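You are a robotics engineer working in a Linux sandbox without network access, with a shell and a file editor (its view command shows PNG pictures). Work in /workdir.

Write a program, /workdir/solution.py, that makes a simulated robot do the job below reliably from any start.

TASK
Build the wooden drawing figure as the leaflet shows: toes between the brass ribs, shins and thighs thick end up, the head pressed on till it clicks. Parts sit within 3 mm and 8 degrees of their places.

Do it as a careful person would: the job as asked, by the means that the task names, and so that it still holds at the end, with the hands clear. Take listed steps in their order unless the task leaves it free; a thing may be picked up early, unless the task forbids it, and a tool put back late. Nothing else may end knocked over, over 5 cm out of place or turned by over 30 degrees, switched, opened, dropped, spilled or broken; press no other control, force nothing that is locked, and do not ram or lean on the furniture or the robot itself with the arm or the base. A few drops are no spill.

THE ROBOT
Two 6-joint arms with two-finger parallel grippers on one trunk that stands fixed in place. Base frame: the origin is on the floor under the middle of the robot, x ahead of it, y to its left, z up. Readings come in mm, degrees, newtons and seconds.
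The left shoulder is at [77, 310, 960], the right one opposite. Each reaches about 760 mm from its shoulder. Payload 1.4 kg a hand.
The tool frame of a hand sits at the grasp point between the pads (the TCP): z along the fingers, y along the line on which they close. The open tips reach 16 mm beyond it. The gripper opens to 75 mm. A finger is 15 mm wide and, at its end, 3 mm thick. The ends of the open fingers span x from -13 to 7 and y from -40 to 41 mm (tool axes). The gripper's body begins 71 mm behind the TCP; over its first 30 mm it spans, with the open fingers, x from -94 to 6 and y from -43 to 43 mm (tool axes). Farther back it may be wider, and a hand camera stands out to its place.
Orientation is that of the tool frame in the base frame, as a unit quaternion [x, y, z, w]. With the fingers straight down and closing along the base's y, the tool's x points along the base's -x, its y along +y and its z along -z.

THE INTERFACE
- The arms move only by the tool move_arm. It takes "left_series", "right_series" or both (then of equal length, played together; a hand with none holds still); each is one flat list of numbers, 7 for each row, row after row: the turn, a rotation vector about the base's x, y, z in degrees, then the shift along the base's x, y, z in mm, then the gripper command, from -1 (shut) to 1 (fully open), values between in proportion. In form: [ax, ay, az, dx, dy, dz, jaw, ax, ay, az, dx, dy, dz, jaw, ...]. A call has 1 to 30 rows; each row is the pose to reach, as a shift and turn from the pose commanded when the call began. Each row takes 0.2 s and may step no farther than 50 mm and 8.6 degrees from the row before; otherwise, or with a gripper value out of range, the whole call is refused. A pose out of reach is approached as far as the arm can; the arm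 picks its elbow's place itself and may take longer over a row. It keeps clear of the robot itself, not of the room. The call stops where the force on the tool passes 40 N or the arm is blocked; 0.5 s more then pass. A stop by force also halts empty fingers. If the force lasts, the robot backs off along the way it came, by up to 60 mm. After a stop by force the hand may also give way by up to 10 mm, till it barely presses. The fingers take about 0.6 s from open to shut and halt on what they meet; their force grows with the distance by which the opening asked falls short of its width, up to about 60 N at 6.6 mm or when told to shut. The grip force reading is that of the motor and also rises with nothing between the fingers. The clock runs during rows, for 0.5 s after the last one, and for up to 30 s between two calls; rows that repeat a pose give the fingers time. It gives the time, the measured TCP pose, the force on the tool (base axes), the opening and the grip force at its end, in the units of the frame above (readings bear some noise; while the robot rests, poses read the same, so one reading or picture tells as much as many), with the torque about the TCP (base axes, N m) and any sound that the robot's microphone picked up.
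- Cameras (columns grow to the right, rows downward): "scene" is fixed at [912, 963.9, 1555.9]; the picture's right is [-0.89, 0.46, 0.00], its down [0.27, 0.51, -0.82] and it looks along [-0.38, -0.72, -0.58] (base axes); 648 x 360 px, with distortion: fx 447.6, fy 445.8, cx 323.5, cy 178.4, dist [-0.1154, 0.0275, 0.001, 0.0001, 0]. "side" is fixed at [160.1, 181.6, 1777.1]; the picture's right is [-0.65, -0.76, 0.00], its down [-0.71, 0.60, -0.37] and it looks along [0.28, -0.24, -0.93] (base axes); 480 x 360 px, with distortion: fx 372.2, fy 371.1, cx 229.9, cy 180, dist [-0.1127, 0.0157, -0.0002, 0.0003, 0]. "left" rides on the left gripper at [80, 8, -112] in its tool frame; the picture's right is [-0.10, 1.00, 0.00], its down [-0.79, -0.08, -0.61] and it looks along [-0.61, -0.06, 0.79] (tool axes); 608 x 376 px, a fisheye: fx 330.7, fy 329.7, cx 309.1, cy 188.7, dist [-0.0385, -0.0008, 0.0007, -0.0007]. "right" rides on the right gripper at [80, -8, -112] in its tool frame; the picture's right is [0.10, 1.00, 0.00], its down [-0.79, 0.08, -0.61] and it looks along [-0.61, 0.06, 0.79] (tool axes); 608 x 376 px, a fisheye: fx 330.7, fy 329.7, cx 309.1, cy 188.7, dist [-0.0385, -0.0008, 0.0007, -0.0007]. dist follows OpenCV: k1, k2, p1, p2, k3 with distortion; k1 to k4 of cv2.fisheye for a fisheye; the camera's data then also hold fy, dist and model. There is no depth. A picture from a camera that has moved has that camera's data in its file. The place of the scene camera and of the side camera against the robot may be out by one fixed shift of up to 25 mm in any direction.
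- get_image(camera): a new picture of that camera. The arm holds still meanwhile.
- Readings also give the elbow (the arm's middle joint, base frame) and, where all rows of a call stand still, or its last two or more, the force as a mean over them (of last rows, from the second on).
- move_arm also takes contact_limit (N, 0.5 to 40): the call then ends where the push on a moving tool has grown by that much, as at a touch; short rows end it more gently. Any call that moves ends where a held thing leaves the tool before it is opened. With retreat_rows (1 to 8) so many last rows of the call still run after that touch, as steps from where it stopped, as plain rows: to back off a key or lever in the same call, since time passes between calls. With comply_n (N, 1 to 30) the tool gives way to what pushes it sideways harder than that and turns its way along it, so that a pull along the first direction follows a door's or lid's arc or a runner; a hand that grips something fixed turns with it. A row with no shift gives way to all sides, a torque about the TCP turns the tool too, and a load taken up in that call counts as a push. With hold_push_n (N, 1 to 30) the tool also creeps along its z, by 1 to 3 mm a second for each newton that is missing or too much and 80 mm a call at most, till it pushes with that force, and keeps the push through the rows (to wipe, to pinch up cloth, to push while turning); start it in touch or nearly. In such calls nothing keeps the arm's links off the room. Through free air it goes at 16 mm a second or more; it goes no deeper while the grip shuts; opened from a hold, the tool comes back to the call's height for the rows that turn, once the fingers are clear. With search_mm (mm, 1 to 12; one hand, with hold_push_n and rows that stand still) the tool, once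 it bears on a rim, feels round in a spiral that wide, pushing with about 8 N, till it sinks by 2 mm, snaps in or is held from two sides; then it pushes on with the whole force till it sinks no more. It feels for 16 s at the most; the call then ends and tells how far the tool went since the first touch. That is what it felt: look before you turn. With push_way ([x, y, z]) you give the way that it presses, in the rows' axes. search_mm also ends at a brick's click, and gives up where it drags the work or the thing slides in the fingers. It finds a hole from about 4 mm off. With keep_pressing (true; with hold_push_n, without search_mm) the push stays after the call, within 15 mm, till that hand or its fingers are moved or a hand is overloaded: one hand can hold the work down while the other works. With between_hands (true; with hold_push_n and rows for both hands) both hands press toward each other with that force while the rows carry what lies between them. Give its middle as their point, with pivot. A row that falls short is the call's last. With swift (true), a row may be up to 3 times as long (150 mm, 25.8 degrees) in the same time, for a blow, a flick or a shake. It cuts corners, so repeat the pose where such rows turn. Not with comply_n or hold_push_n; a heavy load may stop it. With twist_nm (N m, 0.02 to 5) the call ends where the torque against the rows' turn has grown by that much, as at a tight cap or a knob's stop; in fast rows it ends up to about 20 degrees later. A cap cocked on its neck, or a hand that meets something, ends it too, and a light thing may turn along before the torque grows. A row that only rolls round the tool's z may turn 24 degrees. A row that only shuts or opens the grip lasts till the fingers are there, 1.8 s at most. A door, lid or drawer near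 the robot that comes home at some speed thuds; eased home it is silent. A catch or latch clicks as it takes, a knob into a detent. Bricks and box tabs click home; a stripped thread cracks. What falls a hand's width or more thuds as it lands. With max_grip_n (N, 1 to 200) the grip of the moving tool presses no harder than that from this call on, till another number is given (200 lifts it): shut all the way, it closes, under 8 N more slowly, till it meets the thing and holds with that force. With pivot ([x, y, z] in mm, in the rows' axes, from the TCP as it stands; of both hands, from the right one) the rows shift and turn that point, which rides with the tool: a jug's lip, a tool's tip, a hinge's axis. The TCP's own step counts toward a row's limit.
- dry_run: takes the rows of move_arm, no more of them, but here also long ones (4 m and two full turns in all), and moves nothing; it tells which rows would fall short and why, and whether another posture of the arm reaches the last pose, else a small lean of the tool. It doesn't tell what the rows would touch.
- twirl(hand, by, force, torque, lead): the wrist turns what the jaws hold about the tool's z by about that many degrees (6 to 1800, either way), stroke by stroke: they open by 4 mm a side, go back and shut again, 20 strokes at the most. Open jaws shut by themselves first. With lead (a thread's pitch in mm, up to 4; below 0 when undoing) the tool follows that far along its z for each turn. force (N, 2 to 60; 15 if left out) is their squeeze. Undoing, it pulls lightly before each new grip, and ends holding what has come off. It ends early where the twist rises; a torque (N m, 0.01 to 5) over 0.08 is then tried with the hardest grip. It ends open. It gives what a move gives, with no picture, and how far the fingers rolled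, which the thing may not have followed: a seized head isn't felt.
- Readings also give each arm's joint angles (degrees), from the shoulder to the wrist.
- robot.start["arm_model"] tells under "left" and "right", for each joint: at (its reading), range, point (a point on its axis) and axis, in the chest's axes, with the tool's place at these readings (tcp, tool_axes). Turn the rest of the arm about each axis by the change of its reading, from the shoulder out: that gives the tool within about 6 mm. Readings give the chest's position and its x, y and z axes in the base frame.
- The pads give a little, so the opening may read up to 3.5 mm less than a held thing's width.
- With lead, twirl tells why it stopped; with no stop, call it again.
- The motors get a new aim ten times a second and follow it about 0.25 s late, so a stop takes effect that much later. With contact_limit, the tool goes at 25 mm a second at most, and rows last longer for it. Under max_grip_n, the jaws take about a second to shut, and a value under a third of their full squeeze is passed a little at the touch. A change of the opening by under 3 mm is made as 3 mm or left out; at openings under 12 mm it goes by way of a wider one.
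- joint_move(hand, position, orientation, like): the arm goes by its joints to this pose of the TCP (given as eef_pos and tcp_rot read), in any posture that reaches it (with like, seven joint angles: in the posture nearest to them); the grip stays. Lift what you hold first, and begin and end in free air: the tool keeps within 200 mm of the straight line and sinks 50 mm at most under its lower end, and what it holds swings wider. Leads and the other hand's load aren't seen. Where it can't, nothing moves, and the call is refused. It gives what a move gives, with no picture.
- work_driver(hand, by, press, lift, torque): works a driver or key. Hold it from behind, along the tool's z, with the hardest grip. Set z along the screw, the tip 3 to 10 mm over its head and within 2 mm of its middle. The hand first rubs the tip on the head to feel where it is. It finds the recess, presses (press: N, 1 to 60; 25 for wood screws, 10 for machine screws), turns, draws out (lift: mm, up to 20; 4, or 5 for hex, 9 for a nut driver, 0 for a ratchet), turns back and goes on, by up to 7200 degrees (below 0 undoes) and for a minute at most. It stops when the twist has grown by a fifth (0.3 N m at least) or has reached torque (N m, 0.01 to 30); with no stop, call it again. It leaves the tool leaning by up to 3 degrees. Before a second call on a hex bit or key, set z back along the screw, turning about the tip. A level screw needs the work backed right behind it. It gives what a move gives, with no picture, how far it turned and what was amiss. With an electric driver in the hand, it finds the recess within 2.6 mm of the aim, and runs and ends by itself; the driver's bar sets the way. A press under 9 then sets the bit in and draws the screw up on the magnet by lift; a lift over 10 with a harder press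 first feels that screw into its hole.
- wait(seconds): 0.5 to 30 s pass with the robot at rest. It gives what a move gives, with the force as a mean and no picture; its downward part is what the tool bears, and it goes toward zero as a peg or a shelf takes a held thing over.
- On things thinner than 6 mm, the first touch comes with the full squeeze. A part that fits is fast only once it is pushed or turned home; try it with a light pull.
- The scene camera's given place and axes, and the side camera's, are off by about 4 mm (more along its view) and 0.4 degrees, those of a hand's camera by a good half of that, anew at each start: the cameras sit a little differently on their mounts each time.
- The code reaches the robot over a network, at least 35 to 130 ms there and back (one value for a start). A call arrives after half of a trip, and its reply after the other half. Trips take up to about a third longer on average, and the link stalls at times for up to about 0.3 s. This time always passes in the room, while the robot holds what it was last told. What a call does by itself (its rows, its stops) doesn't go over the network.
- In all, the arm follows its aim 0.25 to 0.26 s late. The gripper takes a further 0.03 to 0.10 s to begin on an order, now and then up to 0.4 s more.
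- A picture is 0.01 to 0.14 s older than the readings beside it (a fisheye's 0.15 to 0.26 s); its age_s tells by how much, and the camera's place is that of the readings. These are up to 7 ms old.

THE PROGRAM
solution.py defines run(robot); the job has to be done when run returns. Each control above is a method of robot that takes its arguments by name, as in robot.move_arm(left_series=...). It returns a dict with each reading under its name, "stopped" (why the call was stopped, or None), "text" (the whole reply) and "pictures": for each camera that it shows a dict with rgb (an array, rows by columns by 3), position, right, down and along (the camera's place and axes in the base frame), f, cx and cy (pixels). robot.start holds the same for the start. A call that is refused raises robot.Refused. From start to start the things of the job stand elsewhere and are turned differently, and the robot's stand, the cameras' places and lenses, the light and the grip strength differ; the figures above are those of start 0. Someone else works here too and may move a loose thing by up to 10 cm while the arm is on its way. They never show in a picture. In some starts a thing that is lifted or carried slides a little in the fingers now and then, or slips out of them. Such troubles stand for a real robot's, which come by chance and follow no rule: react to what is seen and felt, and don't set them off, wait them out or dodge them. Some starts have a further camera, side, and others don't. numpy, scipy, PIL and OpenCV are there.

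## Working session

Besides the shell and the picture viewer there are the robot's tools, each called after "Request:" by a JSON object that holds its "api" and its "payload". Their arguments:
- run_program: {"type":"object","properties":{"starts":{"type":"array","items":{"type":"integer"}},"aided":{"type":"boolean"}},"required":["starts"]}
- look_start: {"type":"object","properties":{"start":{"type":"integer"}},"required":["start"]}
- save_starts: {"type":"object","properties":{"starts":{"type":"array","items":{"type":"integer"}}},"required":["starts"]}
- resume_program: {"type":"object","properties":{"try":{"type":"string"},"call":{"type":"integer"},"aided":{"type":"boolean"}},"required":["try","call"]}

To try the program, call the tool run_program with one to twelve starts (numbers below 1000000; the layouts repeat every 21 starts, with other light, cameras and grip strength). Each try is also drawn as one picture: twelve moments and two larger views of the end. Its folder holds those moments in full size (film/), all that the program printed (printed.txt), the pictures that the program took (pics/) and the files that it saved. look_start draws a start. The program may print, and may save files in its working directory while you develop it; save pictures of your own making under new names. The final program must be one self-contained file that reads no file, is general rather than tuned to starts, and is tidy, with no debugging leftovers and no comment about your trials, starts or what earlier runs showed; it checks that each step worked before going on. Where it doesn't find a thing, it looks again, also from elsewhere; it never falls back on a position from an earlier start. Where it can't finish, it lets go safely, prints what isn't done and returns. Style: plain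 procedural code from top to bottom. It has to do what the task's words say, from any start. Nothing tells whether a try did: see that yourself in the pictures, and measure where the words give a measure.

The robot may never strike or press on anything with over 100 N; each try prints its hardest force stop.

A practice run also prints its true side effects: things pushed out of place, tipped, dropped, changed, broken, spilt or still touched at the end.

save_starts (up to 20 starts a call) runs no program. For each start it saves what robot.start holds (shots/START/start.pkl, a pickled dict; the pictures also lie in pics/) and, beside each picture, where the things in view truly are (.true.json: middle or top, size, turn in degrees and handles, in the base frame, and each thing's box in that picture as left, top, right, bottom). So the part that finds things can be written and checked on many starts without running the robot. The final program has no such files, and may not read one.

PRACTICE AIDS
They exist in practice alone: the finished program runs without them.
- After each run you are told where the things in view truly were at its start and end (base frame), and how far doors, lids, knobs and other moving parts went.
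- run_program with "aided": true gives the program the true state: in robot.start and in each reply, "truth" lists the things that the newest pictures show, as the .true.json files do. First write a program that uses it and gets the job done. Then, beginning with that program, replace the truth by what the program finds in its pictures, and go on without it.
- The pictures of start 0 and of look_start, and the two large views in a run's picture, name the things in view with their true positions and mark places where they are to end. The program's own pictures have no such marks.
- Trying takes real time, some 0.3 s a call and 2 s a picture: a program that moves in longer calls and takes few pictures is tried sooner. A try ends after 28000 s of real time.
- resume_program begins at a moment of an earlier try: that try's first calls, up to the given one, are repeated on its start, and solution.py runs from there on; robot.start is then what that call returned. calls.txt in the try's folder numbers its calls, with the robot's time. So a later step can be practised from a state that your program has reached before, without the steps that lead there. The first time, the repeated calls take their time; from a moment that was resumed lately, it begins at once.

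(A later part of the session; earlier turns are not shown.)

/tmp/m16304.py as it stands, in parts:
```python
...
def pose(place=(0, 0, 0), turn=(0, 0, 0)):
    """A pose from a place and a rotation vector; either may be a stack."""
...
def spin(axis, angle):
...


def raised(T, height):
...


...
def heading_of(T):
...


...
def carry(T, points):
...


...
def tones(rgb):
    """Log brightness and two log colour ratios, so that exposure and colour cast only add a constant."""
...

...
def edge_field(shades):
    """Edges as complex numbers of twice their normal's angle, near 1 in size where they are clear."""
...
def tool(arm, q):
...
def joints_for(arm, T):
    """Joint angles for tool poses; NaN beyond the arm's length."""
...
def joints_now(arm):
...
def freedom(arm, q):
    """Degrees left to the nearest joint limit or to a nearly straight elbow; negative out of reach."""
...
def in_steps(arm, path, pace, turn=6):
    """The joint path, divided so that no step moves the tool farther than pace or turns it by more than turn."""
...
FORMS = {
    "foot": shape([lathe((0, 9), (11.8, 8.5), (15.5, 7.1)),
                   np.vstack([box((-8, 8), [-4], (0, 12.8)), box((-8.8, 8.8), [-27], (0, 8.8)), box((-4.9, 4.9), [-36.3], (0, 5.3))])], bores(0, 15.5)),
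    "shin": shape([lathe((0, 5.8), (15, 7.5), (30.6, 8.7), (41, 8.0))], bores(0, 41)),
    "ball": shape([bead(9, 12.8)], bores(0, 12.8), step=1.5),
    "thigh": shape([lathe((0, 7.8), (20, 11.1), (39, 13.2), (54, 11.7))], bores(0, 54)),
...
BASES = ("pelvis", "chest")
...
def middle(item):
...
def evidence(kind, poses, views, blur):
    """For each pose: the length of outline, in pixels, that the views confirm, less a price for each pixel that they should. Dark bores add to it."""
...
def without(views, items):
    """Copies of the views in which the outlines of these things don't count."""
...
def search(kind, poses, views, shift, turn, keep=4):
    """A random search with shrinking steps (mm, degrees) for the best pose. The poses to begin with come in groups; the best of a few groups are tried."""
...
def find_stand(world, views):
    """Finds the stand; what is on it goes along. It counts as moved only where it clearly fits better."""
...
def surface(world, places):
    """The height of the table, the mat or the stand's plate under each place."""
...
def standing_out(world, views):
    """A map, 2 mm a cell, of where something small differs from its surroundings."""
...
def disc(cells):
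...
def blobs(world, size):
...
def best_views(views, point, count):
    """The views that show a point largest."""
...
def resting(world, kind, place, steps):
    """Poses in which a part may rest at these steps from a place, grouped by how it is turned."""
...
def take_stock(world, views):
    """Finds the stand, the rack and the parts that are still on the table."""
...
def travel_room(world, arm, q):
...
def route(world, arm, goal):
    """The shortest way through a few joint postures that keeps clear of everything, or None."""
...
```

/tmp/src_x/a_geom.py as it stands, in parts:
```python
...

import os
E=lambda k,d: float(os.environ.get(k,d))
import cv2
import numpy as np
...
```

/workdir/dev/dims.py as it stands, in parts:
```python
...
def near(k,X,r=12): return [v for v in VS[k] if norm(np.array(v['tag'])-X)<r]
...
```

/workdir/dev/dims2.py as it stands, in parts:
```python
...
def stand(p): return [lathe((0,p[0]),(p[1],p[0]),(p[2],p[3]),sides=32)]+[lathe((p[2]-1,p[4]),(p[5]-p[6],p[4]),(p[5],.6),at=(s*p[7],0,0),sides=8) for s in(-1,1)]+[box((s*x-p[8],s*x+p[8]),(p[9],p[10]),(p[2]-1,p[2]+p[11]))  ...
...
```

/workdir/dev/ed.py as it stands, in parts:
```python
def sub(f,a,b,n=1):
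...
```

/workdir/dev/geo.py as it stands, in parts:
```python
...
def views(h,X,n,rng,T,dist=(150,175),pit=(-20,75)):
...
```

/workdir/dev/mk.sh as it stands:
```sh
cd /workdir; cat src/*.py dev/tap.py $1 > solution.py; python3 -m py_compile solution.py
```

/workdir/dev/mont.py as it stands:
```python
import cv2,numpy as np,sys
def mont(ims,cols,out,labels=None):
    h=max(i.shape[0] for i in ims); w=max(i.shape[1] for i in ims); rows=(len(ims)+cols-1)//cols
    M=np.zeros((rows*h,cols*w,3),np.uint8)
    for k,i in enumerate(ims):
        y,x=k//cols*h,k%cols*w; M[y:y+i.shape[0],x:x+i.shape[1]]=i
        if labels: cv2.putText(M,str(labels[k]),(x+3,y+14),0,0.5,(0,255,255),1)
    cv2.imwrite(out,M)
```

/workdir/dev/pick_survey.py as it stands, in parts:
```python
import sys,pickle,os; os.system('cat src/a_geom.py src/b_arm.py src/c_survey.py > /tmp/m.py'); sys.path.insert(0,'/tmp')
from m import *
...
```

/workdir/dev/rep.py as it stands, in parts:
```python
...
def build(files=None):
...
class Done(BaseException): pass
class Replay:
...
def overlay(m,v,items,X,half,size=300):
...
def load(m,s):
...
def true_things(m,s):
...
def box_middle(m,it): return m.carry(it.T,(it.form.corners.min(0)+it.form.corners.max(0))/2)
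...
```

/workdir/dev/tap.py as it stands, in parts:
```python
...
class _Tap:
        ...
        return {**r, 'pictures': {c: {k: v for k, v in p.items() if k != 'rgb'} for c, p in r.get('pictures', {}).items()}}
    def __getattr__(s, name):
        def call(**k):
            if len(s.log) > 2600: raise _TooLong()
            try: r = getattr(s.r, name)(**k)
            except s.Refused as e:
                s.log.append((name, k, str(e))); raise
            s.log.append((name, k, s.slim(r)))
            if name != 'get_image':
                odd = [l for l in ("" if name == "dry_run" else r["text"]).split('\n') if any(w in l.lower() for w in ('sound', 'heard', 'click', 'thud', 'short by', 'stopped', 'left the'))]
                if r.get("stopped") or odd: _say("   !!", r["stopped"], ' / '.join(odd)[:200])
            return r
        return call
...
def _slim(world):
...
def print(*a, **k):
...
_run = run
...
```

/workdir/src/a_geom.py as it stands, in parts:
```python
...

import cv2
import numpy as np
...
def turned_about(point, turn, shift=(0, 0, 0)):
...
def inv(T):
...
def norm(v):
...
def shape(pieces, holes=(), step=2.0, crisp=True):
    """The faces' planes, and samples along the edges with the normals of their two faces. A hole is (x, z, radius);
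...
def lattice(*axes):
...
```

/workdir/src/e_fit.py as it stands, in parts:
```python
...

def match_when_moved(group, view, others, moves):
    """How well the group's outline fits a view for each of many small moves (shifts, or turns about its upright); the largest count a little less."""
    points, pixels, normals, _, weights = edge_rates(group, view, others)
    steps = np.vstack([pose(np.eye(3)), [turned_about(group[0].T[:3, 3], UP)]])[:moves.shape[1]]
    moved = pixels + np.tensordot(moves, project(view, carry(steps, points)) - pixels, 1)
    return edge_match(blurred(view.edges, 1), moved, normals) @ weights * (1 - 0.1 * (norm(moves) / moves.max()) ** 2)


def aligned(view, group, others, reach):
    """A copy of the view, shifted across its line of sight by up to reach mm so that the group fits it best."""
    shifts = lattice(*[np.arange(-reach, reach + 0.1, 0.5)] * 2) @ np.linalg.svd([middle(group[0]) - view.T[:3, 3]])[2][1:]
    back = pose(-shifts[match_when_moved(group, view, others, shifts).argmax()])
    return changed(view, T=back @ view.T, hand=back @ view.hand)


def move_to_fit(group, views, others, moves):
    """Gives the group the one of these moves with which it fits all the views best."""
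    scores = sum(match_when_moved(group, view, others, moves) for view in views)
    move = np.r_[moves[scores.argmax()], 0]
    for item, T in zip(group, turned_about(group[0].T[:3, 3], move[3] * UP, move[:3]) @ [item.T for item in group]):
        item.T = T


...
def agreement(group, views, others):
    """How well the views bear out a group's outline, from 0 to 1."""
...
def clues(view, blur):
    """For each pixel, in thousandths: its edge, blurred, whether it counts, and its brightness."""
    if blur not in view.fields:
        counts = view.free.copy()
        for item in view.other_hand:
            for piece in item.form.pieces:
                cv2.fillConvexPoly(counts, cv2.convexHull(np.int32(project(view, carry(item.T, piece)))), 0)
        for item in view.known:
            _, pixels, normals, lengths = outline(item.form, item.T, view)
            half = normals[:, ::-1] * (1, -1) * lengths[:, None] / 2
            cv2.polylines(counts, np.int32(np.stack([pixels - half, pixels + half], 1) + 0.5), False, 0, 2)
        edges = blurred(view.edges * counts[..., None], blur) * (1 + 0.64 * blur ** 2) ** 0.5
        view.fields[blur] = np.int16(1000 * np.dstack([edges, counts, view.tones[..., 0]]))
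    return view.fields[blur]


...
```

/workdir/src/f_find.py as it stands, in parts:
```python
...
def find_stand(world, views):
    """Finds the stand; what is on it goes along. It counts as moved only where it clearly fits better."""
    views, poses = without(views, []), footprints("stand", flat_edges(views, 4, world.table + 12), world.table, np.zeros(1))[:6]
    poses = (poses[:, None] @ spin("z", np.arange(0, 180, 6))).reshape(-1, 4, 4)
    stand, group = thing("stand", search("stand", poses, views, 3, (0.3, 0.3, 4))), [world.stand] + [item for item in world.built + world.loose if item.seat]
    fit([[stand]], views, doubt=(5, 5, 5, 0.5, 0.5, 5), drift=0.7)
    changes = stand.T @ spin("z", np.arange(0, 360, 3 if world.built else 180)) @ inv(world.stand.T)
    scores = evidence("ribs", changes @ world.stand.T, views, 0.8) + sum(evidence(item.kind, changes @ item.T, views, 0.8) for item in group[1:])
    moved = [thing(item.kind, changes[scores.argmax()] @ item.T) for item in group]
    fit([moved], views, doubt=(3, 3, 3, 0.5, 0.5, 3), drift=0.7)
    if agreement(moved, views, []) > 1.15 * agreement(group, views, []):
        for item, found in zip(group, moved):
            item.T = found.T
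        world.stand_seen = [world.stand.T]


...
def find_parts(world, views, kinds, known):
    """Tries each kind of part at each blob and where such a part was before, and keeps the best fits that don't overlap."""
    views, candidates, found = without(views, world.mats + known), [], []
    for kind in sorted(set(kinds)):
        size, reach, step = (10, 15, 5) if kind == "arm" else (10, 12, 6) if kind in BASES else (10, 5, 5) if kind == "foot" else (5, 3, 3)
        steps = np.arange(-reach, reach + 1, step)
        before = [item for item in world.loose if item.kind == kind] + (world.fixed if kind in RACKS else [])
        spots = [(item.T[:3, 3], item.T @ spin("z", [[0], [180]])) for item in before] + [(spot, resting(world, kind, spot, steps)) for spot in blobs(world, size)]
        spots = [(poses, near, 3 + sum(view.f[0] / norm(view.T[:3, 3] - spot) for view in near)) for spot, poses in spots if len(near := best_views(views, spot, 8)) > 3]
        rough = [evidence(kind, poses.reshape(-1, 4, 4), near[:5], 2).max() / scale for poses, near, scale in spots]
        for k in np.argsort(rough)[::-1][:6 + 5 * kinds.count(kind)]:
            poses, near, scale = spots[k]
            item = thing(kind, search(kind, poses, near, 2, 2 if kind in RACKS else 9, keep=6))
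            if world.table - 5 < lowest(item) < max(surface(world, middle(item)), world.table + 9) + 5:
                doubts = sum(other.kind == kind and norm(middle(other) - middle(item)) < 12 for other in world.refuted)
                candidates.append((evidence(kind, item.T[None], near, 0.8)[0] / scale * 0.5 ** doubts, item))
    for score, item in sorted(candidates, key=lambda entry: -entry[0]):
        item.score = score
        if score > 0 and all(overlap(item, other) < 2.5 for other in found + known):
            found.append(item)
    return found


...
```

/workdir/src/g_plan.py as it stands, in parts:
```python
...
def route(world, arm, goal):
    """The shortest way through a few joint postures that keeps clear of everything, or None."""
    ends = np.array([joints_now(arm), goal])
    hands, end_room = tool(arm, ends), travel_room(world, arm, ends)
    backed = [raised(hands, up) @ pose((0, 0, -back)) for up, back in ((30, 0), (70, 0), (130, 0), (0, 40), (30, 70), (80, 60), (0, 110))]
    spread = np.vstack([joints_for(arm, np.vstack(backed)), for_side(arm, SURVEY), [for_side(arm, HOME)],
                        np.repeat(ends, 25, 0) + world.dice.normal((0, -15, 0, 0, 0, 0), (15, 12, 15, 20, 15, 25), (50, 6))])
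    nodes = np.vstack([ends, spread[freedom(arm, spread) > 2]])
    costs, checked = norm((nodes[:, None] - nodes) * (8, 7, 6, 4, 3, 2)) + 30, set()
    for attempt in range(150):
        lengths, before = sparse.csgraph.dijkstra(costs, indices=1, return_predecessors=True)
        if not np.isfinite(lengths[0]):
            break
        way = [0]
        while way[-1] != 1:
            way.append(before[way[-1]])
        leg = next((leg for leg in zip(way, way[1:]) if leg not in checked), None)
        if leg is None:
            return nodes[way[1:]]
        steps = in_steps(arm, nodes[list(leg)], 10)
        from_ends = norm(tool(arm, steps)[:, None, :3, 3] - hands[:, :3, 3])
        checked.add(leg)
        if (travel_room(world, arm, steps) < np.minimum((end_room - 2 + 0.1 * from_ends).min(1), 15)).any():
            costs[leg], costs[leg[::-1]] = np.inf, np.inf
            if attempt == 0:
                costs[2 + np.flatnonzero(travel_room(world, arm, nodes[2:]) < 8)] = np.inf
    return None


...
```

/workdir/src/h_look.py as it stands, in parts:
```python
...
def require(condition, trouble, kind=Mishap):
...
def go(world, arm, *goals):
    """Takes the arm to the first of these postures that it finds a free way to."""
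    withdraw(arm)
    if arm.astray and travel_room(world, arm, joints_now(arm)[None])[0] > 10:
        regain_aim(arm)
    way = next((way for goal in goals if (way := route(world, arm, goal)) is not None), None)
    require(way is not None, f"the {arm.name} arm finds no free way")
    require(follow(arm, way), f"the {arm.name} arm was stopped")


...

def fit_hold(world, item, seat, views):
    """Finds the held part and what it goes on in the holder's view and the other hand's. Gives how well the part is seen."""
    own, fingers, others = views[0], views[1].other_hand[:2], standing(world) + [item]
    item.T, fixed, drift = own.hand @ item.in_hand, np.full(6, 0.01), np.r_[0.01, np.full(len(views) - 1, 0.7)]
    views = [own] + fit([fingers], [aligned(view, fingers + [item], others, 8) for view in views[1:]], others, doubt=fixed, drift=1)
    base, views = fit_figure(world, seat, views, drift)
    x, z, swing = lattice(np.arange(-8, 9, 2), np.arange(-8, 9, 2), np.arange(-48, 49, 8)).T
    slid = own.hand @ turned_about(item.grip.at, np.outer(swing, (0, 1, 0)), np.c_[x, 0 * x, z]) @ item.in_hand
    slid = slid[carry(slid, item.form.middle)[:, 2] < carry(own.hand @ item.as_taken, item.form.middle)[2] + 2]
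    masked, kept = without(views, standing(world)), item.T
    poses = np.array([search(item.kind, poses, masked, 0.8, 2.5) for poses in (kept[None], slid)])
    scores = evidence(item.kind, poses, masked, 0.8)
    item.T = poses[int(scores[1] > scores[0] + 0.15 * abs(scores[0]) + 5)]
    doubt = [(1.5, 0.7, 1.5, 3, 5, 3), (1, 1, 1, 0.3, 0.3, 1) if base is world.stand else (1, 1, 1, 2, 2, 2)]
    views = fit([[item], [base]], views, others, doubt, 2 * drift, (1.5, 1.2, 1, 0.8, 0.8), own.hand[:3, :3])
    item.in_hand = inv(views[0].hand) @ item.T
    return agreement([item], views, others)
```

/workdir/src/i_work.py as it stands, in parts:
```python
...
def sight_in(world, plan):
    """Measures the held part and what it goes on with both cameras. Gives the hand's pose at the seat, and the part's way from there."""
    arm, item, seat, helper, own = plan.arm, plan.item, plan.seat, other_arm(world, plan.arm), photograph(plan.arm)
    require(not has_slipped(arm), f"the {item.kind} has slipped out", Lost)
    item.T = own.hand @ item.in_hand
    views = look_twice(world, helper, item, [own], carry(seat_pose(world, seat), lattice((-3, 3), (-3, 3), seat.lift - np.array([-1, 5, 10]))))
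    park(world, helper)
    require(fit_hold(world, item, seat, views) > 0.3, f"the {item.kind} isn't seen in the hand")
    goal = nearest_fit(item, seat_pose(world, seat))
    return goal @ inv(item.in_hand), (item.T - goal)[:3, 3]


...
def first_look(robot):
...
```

```bash
cd /workdir; cat > dev/rr.py <<'E'
# replays a run and saves every failed route
from rep import *
import copy
m=build(sorted(glob.glob('/tmp/src_v7/*.py'))+['dev/tap.py']); run=sys.argv[1]; R=Replay(run); route=m.route; n=0
m._say=lambda *a: None; m._pickle=type('P',(),{'dump':staticmethod(lambda *a:None)}); m.open=lambda *a:None; m.cv2=type('C',(),{'__getattr__':lambda s,k:(lambda *a:None) if k=='imwrite' else getattr(cv2,k)})()
m.TAP=type('T',(),{'log':[]})
def tapped(world,arm,goal):
    global n
    r=route(world,arm,goal)
    if r is None:
        n+=1; pickle.dump((m._slim(world),world.arms.index(arm) if 0 else int(arm.name=='right'),goal),open(f'cases/route_{run}_{R.i}_{n}.pkl','wb')); print(run,R.i,sys._getframe(3).f_code.co_name,flush=True)
    return r
m.route=tapped
try: m._run(R)
except Done as e: print('done',e)
E
export OMP_NUM_THREADS=1; (for r in 038_start14 038_start18 037_start0; do python3 dev/rr.py $r; done > /tmp/r1.log 2>&1 &) ; for r in 038_start20 038_start19; do python3 dev/rr.py $r; done 2>&1 | tail -30; sleep 100; cat /tmp/r1.log
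```

```text
Setback: no grip gets a foot to its place
038_start20 554 look
038_start20 788 look
038_start20 829 reach_for
Setback: the right arm finds no free way
038_start20 833 reach_for
Setback: the right arm finds no free way
The figure is built.
038_start19 333 look
038_start19 336 look
Setback: the right arm was stopped
038_start19 603 look
Setback: the hand met something beside the ball
038_start19 761 set_down
Setback: the left arm finds no free way
038_start19 779 look
Setback: the chest isn't seen in the hand
Setback: the chest isn't seen in the hand
Setback: no grip gets a chest to its place
Setback: the right arm was stopped
Setback: no chest is to be seen
Setback: no chest is to be seen
Setback: no chest is to be seen
Setback: no chest is to be seen
Setback: no chest is to be seen
Not done: chest, arm, arm, head not in place.
038_start14 148 look
038_start14 148 look
038_start14 658 look
038_start14 767 park
Setback: the left arm finds no free way
038_start14 769 park
Setback: the left arm finds no free way
038_start14 914 thread
Setback: the left arm finds no free way
The figure is built.
Setback: the ball isn't where it was
038_start18 839 look
038_start18 839 look
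Setback: the arm binds in this grip
038_start18 1175 thread
Setback: the left arm finds no free way
The figure is built.
037_start0 110 look
037_start0 149 look
037_start0 205 look
037_start0 245 look
037_start0 245 look
037_start0 245 look
```

```bash
cd /workdir; sleep 45; tail -n +21 /tmp/r1.log; cat > dev/rs.py <<'E'
from rep import *
m=build(os.environ.get('SRC') and sorted(glob.glob(os.environ['SRC']+'/*.py')))
def load_case(f):
    w,a,goal=pickle.load(open(f,'rb'))
    for it in w.mats + w.leaflets + w.fixed + [w.stand] + w.built + w.loose + w.refuted + [a.held for a in w.arms if a.held]: it.form = m.FORMS[it.kind]
    return w,w.arms[a],goal
if __name__=='__main__':
  for f in sorted(glob.glob('cases/route_*')):
    w,arm,goal=load_case(f); ends=np.array([m.joints_now(arm),goal]); H=m.tool(arm,ends); ok=[]; t=time.time()
    for s in range(4): w.dice=np.random.default_rng(s); r=m.route(w,arm,goal); ok.append(0 if r is None else len(r))
    up=m.joints_for(arm,m.raised(H[:,None],np.array([10,20,30,50,70])).reshape(-1,4,4)); back=m.joints_for(arm,(H[:,None]@m.pose(-np.outer([10,20,30,50,70],m.UP))).reshape(-1,4,4))
    rm=lambda q:np.where(m.freedom(arm,q)>2,m.travel_room(w,arm,np.nan_to_num(q)),-9).round().astype(int)
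    print(f[12:-4],arm.held and arm.held.kind,ok,'%.1fs'%((time.time()-t)/4),'room',m.travel_room(w,arm,ends).round(),'free',m.freedom(arm,ends).round(),'up',rm(up),'back',rm(back))
E
python3 dev/rs.py
```

```text
037_start0 245 look
037_start0 245 look
037_start0 245 look
037_start0 805 park
037_start0_110_1 None [0, 0, 3, 4] 2.3s room [18. 13.] free [21.  9.] up [18 18 18 18 18 15 14 15 18 18] back [18 18 18 18 18 18 18 -9 -9 -9]
037_start0_149_2 None [3, 4, 0, 3] 4.4s room [18. 13.] free [25. 31.] up [18 18 18 18 18 13 13 13 13 13] back [18 18 18 18 18 18 18 18 18  8]
037_start0_205_3 None [0, 4, 0, 4] 3.5s room [12. 15.] free [28. 31.] up [12 12 12 13 13 15 15 15 15 15] back [13 13 14 15 16 18 13 13 14 18]
037_start0_245_4 None [0, 0, 4, 0] 3.5s room [14. 18.] free [37. 25.] up [14 14 14 15 18 18 18 18 17 18] back [15 15 16 18 18 18 18 18 18 18]
037_start0_245_5 None [0, 0, 0, 0] 4.2s room [14. 15.] free [37. 31.] up [14 14 14 15 18 14 14 14 15 14] back [15 15 16 18 18 18 18 18 18  6]
037_start0_245_6 None [3, 0, 3, 3] 2.1s room [14. 18.] free [37. 29.] up [14 14 14 15 18 18 18 18 18 18] back [15 15 16 18 18 18 18 18 18 18]
037_start0_805_7 None [2, 0, 0, 0] 0.4s room [ 6. 18.] free [29. 17.] up [ 6  6  7 18 18 18 18 18 18 -9] back [ 6  6  8 18 18 18 18 18 18 -9]
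038_start14_148_1 None [3, 4, 0, 0] 2.4s room [14. 18.] free [45. 32.] up [16 16 16 16 16 18 18 18 18 18] back [18 18 18 18 18 16 12 15 15  6]
038_start14_148_2 None [0, 0, 0, 3] 2.6s room [14. 18.] free [45. 38.] up [16 16 16 16 16 18 18 18 18 18] back [18 18 18 18 18 18 18 18 18 18]
038_start14_658_3 None [0, 3, 3, 2] 2.0s room [18. 13.] free [14. 33.] up [18 18 18 18 18 13 13 13 11  5] back [ 18  18  18  -9  -9   4  -5 -14 -25 -22]
038_start14_767_4 None [2, 0, 0, 0] 0.7s room [ 6. 18.] free [39. 17.] up [ 6  6  7 18 18 18 18 18 18 -9] back [ 6  6 11 18 18 18 18 18 18 -9]
038_start14_769_5 None [2, 0, 0, 0] 0.8s room [ 6. 18.] free [39. 17.] up [ 6  6  7 18 18 18 18 18 18 -9] back [ 6  6 11 18 18 18 18 18 18 -9]
038_start14_914_6 arm [4, 0, 3, 0] 4.5s room [8. 7.] free [20. 41.] up [10 13 15 17 18  8  8 11 16 18] back [14 18 18 18 18 12 18 18 18 18]
038_start18_1175_3 arm [3, 3, 3, 3] 2.7s room [12.  7.] free [34. 40.] up [13 16 18 18 18  8 10 12 16 18] back [16 18 18 18 18 12 16 18 18 18]
038_start18_839_1 None [0, 3, 2, 0] 1.2s room [18. 12.] free [29. 36.] up [18 18 18 18 18 12 12 12 18 18] back [ 18  18  18  12   3  18  18  12  -2 -17]
038_start18_839_2 None [0, 0, 2, 0] 1.2s room [18. 12.] free [29. 46.] up [18 18 18 18 18 12 12 12 15 18] back [18 18 18 12  3 12 13 15 18 13]
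038_start19_333_1 None [0, 0, 0, 0] 2.9s room [18. 12.] free [20. 37.] up [18 18 18 18 18 11 12 17 17 18] back [18 18 18 18 18 13 10  3 -2 -2]
038_start19_336_2 None [2, 0, 3, 0] 1.6s room [12. 12.] free [28. 37.] up [12 12 12 12 16 11 12 17 17 18] back [13 15 16 18 18 13 10  3 -2 -2]
038_start19_603_3 None [2, 2, 2, 3] 0.9s room [18. 12.] free [36. 41.] up [18 18 18 18 18 12 14 14 14  8] back [ 18  18  18  18  18   7  -2  -7 -18 -10]
038_start19_761_4 head [0, 0, 0, 3] 5.6s room [18. 18.] free [10. 43.] up [18 18 18 18 18 18 18 18 18 18] back [18 18 18 18 18 18 18 18 18 18]
038_start19_779_5 None [0, 0, 4, 0] 2.0s room [16. 15.] free [42. 28.] up [16 15 15 18 18 15 15 15 16 18] back [18 18 18 18 18 15 15 15 16 18]
038_start20_554_1 None [0, 0, 0, 3] 2.5s room [18. 18.] free [26. 34.] up [ 13  13  12   4  14  15  13  10   6 -10] back [ 18  18  18  18  18  18  18  10  -9 -24]
038_start20_788_2 None [3, 3, 3, 3] 1.5s room [17. 17.] free [26. 41.] up [15 14 14 13 13 16 14 16 10  7] back [ 18  18  18  18  18  18  18  12  -6 -19]
038_start20_829_3 None [0, 0, 0, 0] 2.0s room [15.  6.] free [34. 22.] up [16 16 16 18 18  6  6 11 18 18] back [18 13  9  1 -8  6  6 14 12 18]
038_start20_833_4 None [0, 0, 0, 0] 1.0s room [18.  6.] free [18. 22.] up [18 18 18 18 -9  6  6 11 18 18] back [18 18 18 18 -9  6  6 14 12 18]
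```

```bash
cd /workdir; cat > dev/rt.py <<'E'
from rs import *
from multiprocessing import Pool
def one(f):
    w,arm,goal=load_case(f); out=[]
    for s in range(3):
        t=time.process_time(); w.dice=np.random.default_rng(s); r=m.route(w,arm,goal)
        L=np.nan if r is None else m.norm(np.diff(m.tool(arm,m.in_steps(arm,[m.joints_now(arm),*r],10))[:,:3,3],axis=0)).sum()
        out.append((L,time.process_time()-t))
    return out
R=np.array(Pool(2).map(one,sorted(glob.glob('cases/route_*'))))
print('ok %.2f len %.0f t %.1f'%(np.isfinite(R[...,0]).mean(),np.nanmean(R[...,0]),R[...,1].mean()),np.isfinite(R[...,0]).sum(1))
E
rm -rf /tmp/src_r; cp -r src /tmp/src_r; python3 - <<'E'
import sys; sys.path.insert(0,'dev')
from ed import *
X='/tmp/src_r/'
sub(X+'a_geom.py','import cv2','import os\nE=lambda k,d: float(os.environ.get(k,d))\nimport cv2')
sub(X+'g_plan.py','0.1 * from_ends','0.1 * np.maximum(from_ends - 15, 0)')
sub(X+'g_plan.py','''np.inf, np.inf
            if attempt == 0:''','''np.inf, np.inf
            for k in leg:
                if k > 1: costs[k] += E("PN", 0)
            if attempt == 0:''')
sub(X+'g_plan.py','np.repeat(ends, 25, 0) + world.dice.normal((0, -15, 0, 0, 0, 0), (15, 12, 15, 20, 15, 25), (50, 6))','(np.linspace(*ends, 50) if E("MID",0) else np.repeat(ends, 25, 0)) + world.dice.normal((0, -E("BI",15), 0, 0, 0, 0), (15, 12, 15, 20, 15, 25), (50, 6))')
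sub(X+'g_plan.py','range(150)','range(int(E("AT",150)))')
E
export SRC=/tmp/src_r OMP_NUM_THREADS=1; python3 dev/rt.py; PN=60 python3 dev/rt.py; PN=60 MID=1 python3 dev/rt.py; PN=60 MID=1 BI=25 python3 dev/rt.py
```

```text
ok 0.64 len 481 t 1.9 [1 2 1 0 0 2 3 2 0 2 3 3 2 3 3 3 2 2 3 0 2 0 3 3 3]
ok 0.87 len 576 t 1.6 [2 2 3 2 0 3 3 3 3 2 3 3 3 3 3 3 3 3 3 3 3 0 3 3 3]
ok 0.88 len 567 t 1.3 [1 3 3 2 1 3 3 3 3 3 3 3 3 3 3 2 2 3 3 3 3 2 2 3 3]
ok 0.85 len 587 t 1.3 [2 3 3 1 2 3 3 2 3 3 3 3 3 3 2 3 3 3 3 3 1 2 1 3 3]
```

```bash
cd /workdir; rm -rf /tmp/src_x; python3 - <<'E'
import sys,shutil; sys.path.insert(0,'dev')
from ed import *
sub('g_plan.py','0.1 * from_ends','0.1 * np.maximum(from_ends - 15, 0)')
sub('g_plan.py','''            costs[leg], costs[leg[::-1]] = np.inf, np.inf
''','''            costs[leg], costs[leg[::-1]] = np.inf, np.inf
            costs[list(leg)] += 60
''')
sub('g_plan.py','np.repeat(ends, 25, 0) + world.dice','np.linspace(*ends, 50) + world.dice')
sub('h_look.py','for goal in goals if (way','for goal in 2 * goals if (way')
sub('h_look.py','''    item.in_hand = inv(views[0].hand) @ item.T
    return agreement([item], views, others)''','''    require(agreement([item], views, others) > 0.3, f"the {item.kind} isn't seen in the hand")
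    item.in_hand = inv(views[0].hand) @ item.T''')
sub('h_look.py',"the other hand's. Gives how well the part is seen.","the other hand's.")
sub('i_work.py','''    require(fit_hold(world, item, seat, views) > 0.3, f"the {item.kind} isn't seen in the hand")
''','''    fit_hold(world, item, seat, views)
''')
shutil.copytree('src','/tmp/src_x')
X='/tmp/src_x/'
sub(X+'h_look.py','''    require(agreement([item], views, others) > 0.3, f"the {item.kind} isn't seen in the hand")
    item.in_hand = inv(views[0].hand) @ item.T''','''    item.in_hand = inv(views[0].hand) @ item.T
    return agreement([item], views, others)''')
sub(X+'a_geom.py','import cv2','import os\nE=lambda k,d: float(os.environ.get(k,d))\nimport cv2')
sub(X+'e_fit.py','def match_when_moved(group, view, others, moves):','def match_when_moved(group, view, others, moves, pen=0.1):')
sub(X+'e_fit.py','(1 - 0.1 * (norm(moves) / moves.max()) ** 2)','(1 - pen * (norm(moves) / moves.max()) ** 2 if pen==0.1 else 1/(1+pen*(norm(moves) / moves.max()) ** 2))')
sub(X+'e_fit.py','match_when_moved(group, view, others, shifts).argmax()','match_when_moved(group, view, others, shifts, E("PA",0.1)).argmax()')
sub(X+'e_fit.py','match_when_moved(group, view, others, moves) for view','match_when_moved(group, view, others, moves, E("PF",0.1) if moves.shape[1]==3 else 0.1) for view')
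sub(X+'e_fit.py','''        for item in view.known:''','''        if E("DIL",0) and view.other_hand:
            counts = cv2.erode(counts, disc(int(E("DIL",0))))
        for item in view.known:''')
sub(X+'h_look.py','''    masked, kept =''','''    if E("SL",0):
        x, z, swing = lattice(np.arange(-24, 25, 2), np.arange(-24, 25, 2), np.arange(-48, 49, 8)).T
        shifts = np.c_[x, 0 * x, z]
        way = shifts @ own.hand[:3, :3].T
        slid = (own.hand @ turned_about(item.grip.at, np.outer(swing, (0, 1, 0)), shifts) @ item.as_taken)[(norm(way[:, :2]) < 3) & (way[:, 2] < 2) & (way[:, 2] > -0.7*item.form.radius)]
    masked, kept =''')
E
cat > /tmp/bg.sh <<'E'
cd /workdir; export SRC=/tmp/src_x NP=1 OMP_NUM_THREADS=1
python3 dev/hc.py base38 '038*/h*'
SL=1 python3 dev/hc.py sl
SL=1 DIL=5 python3 dev/hc.py sl_d5
SL=1 DIL=3 PA=0.7 python3 dev/hc.py sl_d3_pa
E
nohup sh /tmp/bg.sh > /tmp/bg.log 2>&1 &
cat > dev/st0.py <<'E'
# saves the state before the first take_stock of runs
from rep import *
m=build()
def stop(world,views):
    for a in world.arms: a.robot=a.reply=None
    for v in views: v.tones=v.edges=None; v.fields={}
    pickle.dump((world,views),open(f'cases/stock_{run}.pkl','wb')); raise Done('ok')
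m.take_stock=stop
for run in [os.path.basename(d) for p in sys.argv[1:] for d in sorted(glob.glob('runs/'+p))]:
    if os.path.exists(f'cases/stock_{run}.pkl'): continue
    try: m.first_look(Replay(run))
    except Done as e: print(run,e,flush=True)
E
ls runs | tr '\n' ' '; OMP_NUM_THREADS=1 python3 dev/st0.py '03[4678]*'; grep -n "RESTS" -A8 src/d_parts.py | head -30
```

```text
028_start0 028_start11 028_start14 028_start2 028_start5 028_start7 029_start0 029_start2 029_start5 029_start7 030_start11 030_start15 030_start16 030_start5 030_start7 031_start11 031_start15 031_start5 031_start7 032_start11 032_start15 032_start5 032_start7 033_start15 033_start36 033_start5 034_start1 034_start17 034_start3 034_start4 034_start6 035_start1 036_start12 036_start13 036_start15 036_start2 036_start8 037_start0 037_start10 037_start5 037_start7 037_start9 038_start11 038_start14 038_start18 038_start19 038_start20 tmp 034_start1 ok
034_start17 ok
034_start3 ok
034_start4 ok
034_start6 ok
036_start12 ok
036_start13 ok
036_start15 ok
036_start2 ok
036_start8 ok
037_start0 ok
037_start10 ok
037_start5 ok
037_start7 ok
037_start9 ok
038_start11 ok
038_start14 ok
038_start18 ok
038_start19 ok
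038_start20 ok
41:RESTS = {"foot": [UPRIGHT, (0, 90, 0), (0, -90, 0), (30, 0, 0), (-30, 0, 0)], "shin": [UPRIGHT, (86, 0, 0), OVER], "ball": [UPRIGHT, (90, 0, 0)],
42-         "thigh": [UPRIGHT, (83, 0, 0), OVER], "pelvis": [UPRIGHT, (97, 0, 0)], "waist": [UPRIGHT, (45, 0, 0), (90, 0, 0)], "chest": [UPRIGHT, (88, 0, 0)],
43-         "arm": [(90, 0, 0), (-90, 0, 0)], "head": [UPRIGHT, (86, 0, 0)], **{kind: [UPRIGHT] for kind in RACKS}}
44-
45-
46-def seats(kind, base, height, top, *places):
47-    """A step of the leaflet: the part, what it goes on, its poses there, and how far the rod or pin stands above them."""
48-    return [SimpleNamespace(kind=kind, base=base, T=raised(T, height), lift=top - height) for T in places or [np.eye(4)]]
49-
```

```bash
cd /workdir; cat > dev/st1.py <<'E'
from rep import *
from multiprocessing import Pool
m=build(os.environ.get('SRC') and sorted(glob.glob(os.environ['SRC']+'/*.py')))
def state(f):
    w,V=pickle.load(open(f,'rb'))
    for v in V: v.tones=m.tones(v.rgb); v.edges=m.edge_field(v.tones)
    for it in w.mats+w.leaflets+[w.stand]: it.form=m.FORMS[it.kind]
    return w,V
def one(f):
    w,V=state(f); t=time.process_time(); m.take_stock(w,V); t=time.process_time()-t; s=int(f.split('start')[1][:-4]); TT=[x for x in true_things(m,s) if x.kind not in('stand','arm')]; C=w.loose
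    A=[(x.c[:2],box_middle(m,it)[:2]) for it in C for x in TT if x.kind==it.kind and m.norm((box_middle(m,it)-x.c)[:2])<30]
    M=cv2.estimateAffinePartial2D(*map(np.array,zip(*A)))[0]; out=[]; low=[]; off=[]
    for x in TT:
        c=M@np.r_[x.c[:2],1]; near=[it for it in C if it.kind==x.kind and m.norm(box_middle(m,it)[:2]-c)<8]
        if not near: out.append(f'{x.kind}@{c.round()}')
        elif near[0].score<5: low.append(f'{x.kind} {near[0].score:.0f}')
        mid=m.middle(near[0])[:2] if near else c
        off.append((x.kind,np.abs(m.blobs(w,10 if x.kind in('foot','pelvis','chest') else 5)[:,:2]-mid).max(1).min()))
    print(f[12:-4],'%.0fs'%t,'MISSED' if out else '',*out,'low',low,'head',[round(it.score) for it in C if it.kind=='head'],'arms',sum(it.kind=='arm' for it in C),flush=True)
    return off
if __name__=='__main__':
    R=sum(Pool(int(os.environ.get('NP',1))).map(one,sorted(f for p in sys.argv[1:] or ['*'] for f in glob.glob(f'cases/stock_{p}.pkl')),1),[])
    for k in sorted({k for k,d in R}): print(k,np.sort([d for kk,d in R if kk==k])[::-1][:10].round())
E
OMP_NUM_THREADS=1 timeout 570 python3 dev/st1.py
```

```text
034_start1 22s  low ['ball 4'] head [24] arms 2
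034_start17 20s  low ['ball 5'] head [29] arms 2
034_start3 20s  low [] head [23] arms 2
034_start4 21s  low [] head [24] arms 2
034_start6 22s  low [] head [22] arms 2
036_start12 22s  low [] head [23] arms 2
036_start13 21s  low [] head [27] arms 2
036_start15 22s  low [] head [19] arms 2
036_start2 23s  low [] head [17] arms 2
036_start8 22s  low [] head [27] arms 2
037_start0 23s MISSED waist@[ 617. -304.] low ['ball 3'] head [22] arms 2
037_start10 23s  low ['ball 2'] head [17] arms 2
037_start5 22s  low [] head [25] arms 2
037_start7 24s  low [] head [23] arms 2
037_start9 23s  low ['ball 5'] head [21] arms 2
038_start11 23s MISSED foot@[386. 100.] low [] head [23] arms 2
038_start14 22s  low [] head [22] arms 2
038_start18 21s  low [] head [14] arms 2
038_start19 23s  low [] head [18] arms 2
038_start20 21s  low [] head [20] arms 2
ball [5. 5. 4. 3. 3. 3. 3. 3. 3. 3.]
chest [14. 13. 13. 13. 13. 13. 12. 12.  9.  8.]
foot [14.  8.  8.  8.  6.  6.  5.  5.  5.  5.]
pelvis [12.  8.  8.  8.  7.  5.  5.  5.  5.  5.]
shin [3. 2. 2. 2. 2. 2. 2. 2. 2. 2.]
thigh [6. 5. 5. 5. 4. 4. 4. 4. 4. 3.]
waist [6. 6. 5. 5. 5. 5. 4. 4. 4. 4.]
```

```bash
cd /workdir; cat > dev/st2.py <<'E'
from st1 import *
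ims=[]
for run,kind,X in [('037_start0','waist',(617,-304)),('037_start10','ball',(591,303)),('037_start0','ball',(605,194))]:
    w,V=state(f'cases/stock_{run}.pkl'); m.find_stand(w,V[14:]); w.marks=m.standing_out(w,V); X=np.r_[X,m.surface(w,np.array(X,float))]
    B=m.blobs(w,5); d=m.norm(B-X); print(run,len(B),d.argmin(),B[d.argmin()])
    VV=m.without(V,w.mats+w.leaflets+[w.stand]); N=m.best_views(VV,X,8); sc=3+sum(v.f[0]/m.norm(v.T[:3,3]-X) for v in N)
    T=m.search(kind,m.resting(w,kind,X,np.arange(-6,7,3)),N,2,9,keep=6); print(len(N),m.evidence(kind,T[None],N,0.8)/sc,[round(m.evidence(kind,T[None],[v],0.8)[0]) for v in N],m.carry(T,m.FORMS[kind].middle))
    rough=[]
    for spot in B:
        near=m.best_views(VV,spot,8)
        rough.append(m.evidence(kind,m.resting(w,kind,spot,np.arange(-3,4,3)).reshape(-1,4,4),near[:5],2).max()/(3+sum(v.f[0]/m.norm(v.T[:3,3]-spot) for v in near)) if len(near)>3 else -9)
    print('rough',rough[d.argmin()],np.sort(rough)[::-1][:30])
    ims+=[overlay(m,v,[(m.FORMS[kind],T)],X+6*m.UP,30,150) for v in N]
mont(ims,8,'/tmp/v.png')
E
OMP_NUM_THREADS=1 python3 dev/st2.py; cat /tmp/bg.log; ls /tmp/hc_*
```

```text
037_start0 50 20 [ 616.   -310.    718.68]
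8 [8.7] [14, 15, -19, 20, 11, 9, 8, 11] [ 617.43 -303.61  726.91]
rough -0.6437123621369598 [ 7.59  5.21  4.48  4.44  4.11  3.56  3.18  2.4   2.    0.85  0.77  0.38  0.1  -0.01 -0.21 -0.64 -0.65 -0.8  -2.01 -2.12 -2.31 -2.35 -2.44 -2.58 -2.6  -2.61 -2.75 -2.81 -2.87 -2.98]
037_start10 50 17 [590.   306.   719.88]
8 [3.37] [8, 13, 5, 3, 5, -3, -5, 1] [591.01 303.54 727.96]
rough 0.6847673778470948 [10.71  3.79  3.55  3.53  2.93  2.84  2.29  2.25  1.52  0.84  0.68  0.1  -0.08 -0.27 -0.48 -0.59 -1.48 -1.49 -1.57 -1.66 -1.7  -1.98 -2.06 -2.07 -2.13 -2.17 -2.27 -2.3  -2.33 -2.38]
037_start0 50 13 [604.   194.   718.68]
8 [3.11] [10, 14, 4, 2, -1, 0, -3, 0] [604.01 194.2  727.96]
rough -0.2563221686933911 [11.4   6.05  5.19  4.32  3.97  3.78  3.19  2.91  2.15  1.9   0.57 -0.11 -0.11 -0.26 -0.35 -0.54 -0.92 -1.37 -1.48 -1.54 -1.75 -1.83 -1.87 -2.03 -2.11 -2.13 -2.23 -2.33 -2.45 -2.49]
/tmp/hc_a3.pkl
/tmp/hc_a3f.pkl
/tmp/hc_base.pkl
/tmp/hc_base38.pkl
/tmp/hc_sl.pkl
/tmp/hc_sl_d5.pkl
/tmp/hc_test.pkl
```

View /tmp/v.png

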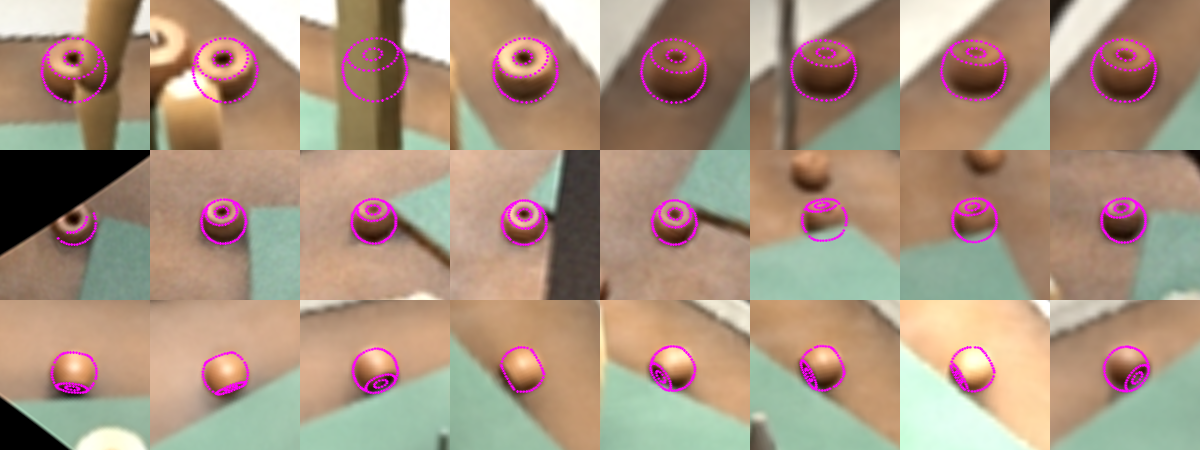

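```bash
cd /workdir; python3 - <<'E'
import sys,shutil; sys.path.insert(0,'dev')
from ed import *
sub('f_find.py','''        size, reach, step = (10, 15, 5) if kind == "arm" else (10, 12, 6) if kind in BASES else (10, 5, 5) if kind == "foot" else (5, 3, 3)
''','''        size, reach, step = (10, 15, 5) if kind in ("arm", "foot") else (10, 18, 6) if kind in BASES else (5, 6, 3)
''')
sub('f_find.py','[:6 + 5 * kinds.count(kind)]','[:10 + 5 * (kinds.count(kind) + min(world.setbacks, 3))]')
sub('f_find.py','''    changes = stand.T @ spin("z", np.arange(0, 360, 3 if world.built else 180)) @ inv(world.stand.T)
''','''    turns = heading_of(world.stand.T) - heading_of(stand.T) + np.arange(-60, 61, 3) if world.built else np.array([0, 180])
    changes = stand.T @ spin("z", turns) @ inv(world.stand.T)
''')
E
grep -n "BASES =" src/*.py; python3 dev/hd.py base sl sl_d5; python3 dev/hd.py base38 sl sl_d5;  OMP_NUM_THREADS=1 timeout 560 python3 dev/st1.py '03[78]*'
```

```text
src/d_parts.py:58:BASES = ("pelvis", "chest")
n 572 lost 3 a 0.547 a<.4: 18 on 255 rms 1.59 med 0.91 >2: 30 >3: 7 swing>10: 16 moved>4: 28 slid>2.5: 29
n 572 lost 3 a 0.549 a<.4: 15 on 255 rms 1.42 med 0.90 >2: 30 >3: 7 swing>10: 14 moved>4: 28 slid>2.5: 24
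n 572 lost 3 a 0.547 a<.4: 20 on 255 rms 1.49 med 0.92 >2: 31 >3: 10 swing>10: 17 moved>4: 27 slid>2.5: 24
n 131 lost 0 a 0.551 a<.4: 2 on 58 rms 1.34 med 1.01 >2: 10 >3: 0 swing>10: 2 moved>4: 4 slid>2.5: 6
n 131 lost 0 a 0.553 a<.4: 1 on 59 rms 1.85 med 1.06 >2: 12 >3: 1 swing>10: 1 moved>4: 4 slid>2.5: 6
n 131 lost 0 a 0.554 a<.4: 1 on 59 rms 1.77 med 1.04 >2: 8 >3: 1 swing>10: 1 moved>4: 4 slid>2.5: 5
037_start0 44s  low ['ball 3'] head [22] arms 2
037_start10 41s  low ['ball 2'] head [18] arms 2
037_start5 43s  low [] head [24] arms 2
037_start7 43s  low [] head [23] arms 2
037_start9 43s  low ['ball 5'] head [22] arms 2
038_start11 41s  low [] head [23] arms 2
038_start14 42s  low [] head [22] arms 2
038_start18 41s  low [] head [15] arms 2
038_start19 43s  low [] head [19] arms 2
038_start20 45s  low [] head [26] arms 2
ball [4. 4. 3. 3. 3. 3. 3. 2. 2. 2.]
chest [14. 13.  9.  8.  7.  6.  5.  4.  4.  1.]
foot [13.  8.  5.  5.  5.  4.  4.  4.  4.  3.]
pelvis [12.  8.  8.  5.  5.  5.  5.  2.  2.  2.]
shin [3. 2. 2. 2. 2. 2. 2. 2. 2. 1.]
thigh [6. 5. 4. 4. 3. 3. 2. 2. 2. 2.]
waist [6. 5. 5. 5. 5. 4. 3. 3. 2. 1.]
```

```bash
cd /workdir; python3 - <<'E'
import pickle,numpy as np
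np.set_printoptions(precision=1,suppress=True,linewidth=200)
L=lambda n:pickle.load(open(f'/tmp/hc_{n}.pkl','rb'))
B={**L('base'),**L('base38')}; Rs=[B,L('sl'),L('sl_d5'),L('sl_d3_pa')]
for R in Rs:
    ok=[R[f] for f in B if R[f]]; on=[np.hypot(*r['off'][:2]) for r in ok if r['off'][2]<-4]
    print('a %.3f'%np.mean([r['a'] for r in ok]),'a<.4:',sum(r['a']<.4 for r in ok),'on',len(on),'med %.2f'%np.median(on),'>2:',sum(o>2 for o in on),'>3:',sum(o>3 for o in on),'swing>10:',sum(r['swing']>10 for r in ok),'moved>4:',sum(np.linalg.norm(r['moved'])>4 for r in ok))
for f in B:
    rs=[R[f] for R in Rs]
    if all(rs) and any(r['swing']>12 or np.linalg.norm(r['slid'])>5 for r in rs): print('%-26s'%f[5:-4],' | '.join('%.2f %2.0f° %4.1f'%(r['a'],r['swing'],np.linalg.norm(r['slid'])) for r in rs))
E
```

```text
a 0.548 a<.4: 20 on 313 med 0.92 >2: 40 >3: 7 swing>10: 18 moved>4: 32
a 0.550 a<.4: 16 on 314 med 0.93 >2: 42 >3: 8 swing>10: 15 moved>4: 32
a 0.548 a<.4: 21 on 314 med 0.94 >2: 39 >3: 11 swing>10: 18 moved>4: 31
a 0.550 a<.4: 18 on 313 med 0.91 >2: 38 >3: 5 swing>10: 21 moved>4: 26
034_start17/h0376_ball     0.45 13°  1.6 | 0.45 13°  1.6 | 0.47 13°  1.6 | 0.54 13°  0.8
034_start17/h0696_ball     0.43 25°  3.1 | 0.43 25°  3.1 | 0.38  4°  1.7 | 0.41 22°  3.8
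034_start17/h0719_ball     0.29  9°  1.7 | 0.29  9°  1.7 | 0.29  9°  1.7 | 0.37 25°  4.2
034_start17/h0821_ball     0.55  9°  3.7 | 0.55  9°  3.7 | 0.49  6°  2.5 | 0.60 14°  3.9
034_start17/h0846_ball     0.52  6°  0.9 | 0.52  6°  0.9 | 0.47 17°  1.6 | 0.53  6°  0.9
034_start17/h0905_pelvis   0.52  3°  8.8 | 0.52  3°  8.8 | 0.52  3°  8.8 | 0.52  3°  8.8
034_start4/h0693_ball      0.47 42°  1.2 | 0.47 42°  1.2 | 0.48 36°  2.3 | 0.31 36°  2.5
034_start4/h1067_head      0.49 14°  1.6 | 0.50 13°  1.4 | 0.53  6°  1.1 | 0.49 14°  1.8
036_start12/h0581_ball     0.57  2°  1.0 | 0.57  2°  1.0 | 0.36 19°  2.3 | 0.39 21°  2.2
036_start12/h0812_ball     0.42 47°  1.1 | 0.54 28°  1.2 | 0.55 28°  1.2 | 0.56 28°  1.1
036_start12/h0823_ball     0.52 20°  2.6 | 0.52 20°  2.5 | 0.51 21°  2.5 | 0.51 21°  2.8
036_start13/h1004_waist    0.57  2°  1.2 | 0.57  2°  1.2 | 0.29 17°  2.8 | 0.31 19°  4.4
036_start2/h0878_waist     0.54 23°  3.0 | 0.54 23°  3.1 | 0.53 23°  3.1 | 0.54 23°  3.2
037_start10/h0311_shin     0.54 13°  1.6 | 0.54  7°  2.6 | 0.54  6°  2.7 | 0.54  6°  2.6
037_start10/h0886_waist    0.27 28°  7.3 | 0.54  2°  0.5 | 0.54  2°  0.5 | 0.54  2°  0.5
037_start10/h0900_waist    0.34  5°  1.0 | 0.34  5°  1.0 | 0.34  5°  0.9 | 0.49 29°  8.0
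037_start10/h0928_waist    0.49 33°  8.7 | 0.49 32°  8.7 | 0.47 33°  7.1 | 0.56 32°  5.8
037_start10/h0953_waist    0.33 32°  3.0 | 0.32 31°  1.9 | 0.33 32°  2.6 | 0.33 32°  2.7
037_start10/h0979_waist    0.22  5°  3.5 | 0.50 29°  2.0 | 0.52 29°  2.0 | 0.48 29°  2.2
037_start7/h0663_ball      0.29 20°  8.5 | 0.49  2°  0.9 | 0.29 30°  2.7 | 0.49  2°  1.0
037_start7/h0701_ball      0.45 22° 11.0 | 0.42 23°  9.9 | 0.30  5°  1.4 | 0.45 23° 10.8
037_start7/h0765_ball      0.42  5°  1.0 | 0.42  5°  1.0 | 0.33 23°  3.0 | 0.41  5°  1.0
037_start9/h0476_ball      0.42 15°  1.8 | 0.43 15°  1.5 | 0.43 16°  1.2 | 0.43 15°  1.4
037_start9/h0487_ball      0.55 15°  1.2 | 0.55 15°  1.2 | 0.55 15°  1.3 | 0.54 16°  1.2
038_start14/h0876_chest    0.40  1°  5.9 | 0.40  1°  5.9 | 0.40  1°  5.9 | 0.40  1°  5.9
038_start19/h0622_ball     0.47  4°  0.6 | 0.44 14°  0.5 | 0.46  4°  0.3 | 0.47  4°  0.5
038_start19/h0909_chest    0.17 39° 11.1 | 0.50  6° 24.8 | 0.50  6° 24.8 | 0.50  6° 24.8
038_start19/h0923_chest    0.19 48° 10.5 | 0.15  9°  9.6 | 0.17 15° 10.0 | 0.17 14°  9.6
```

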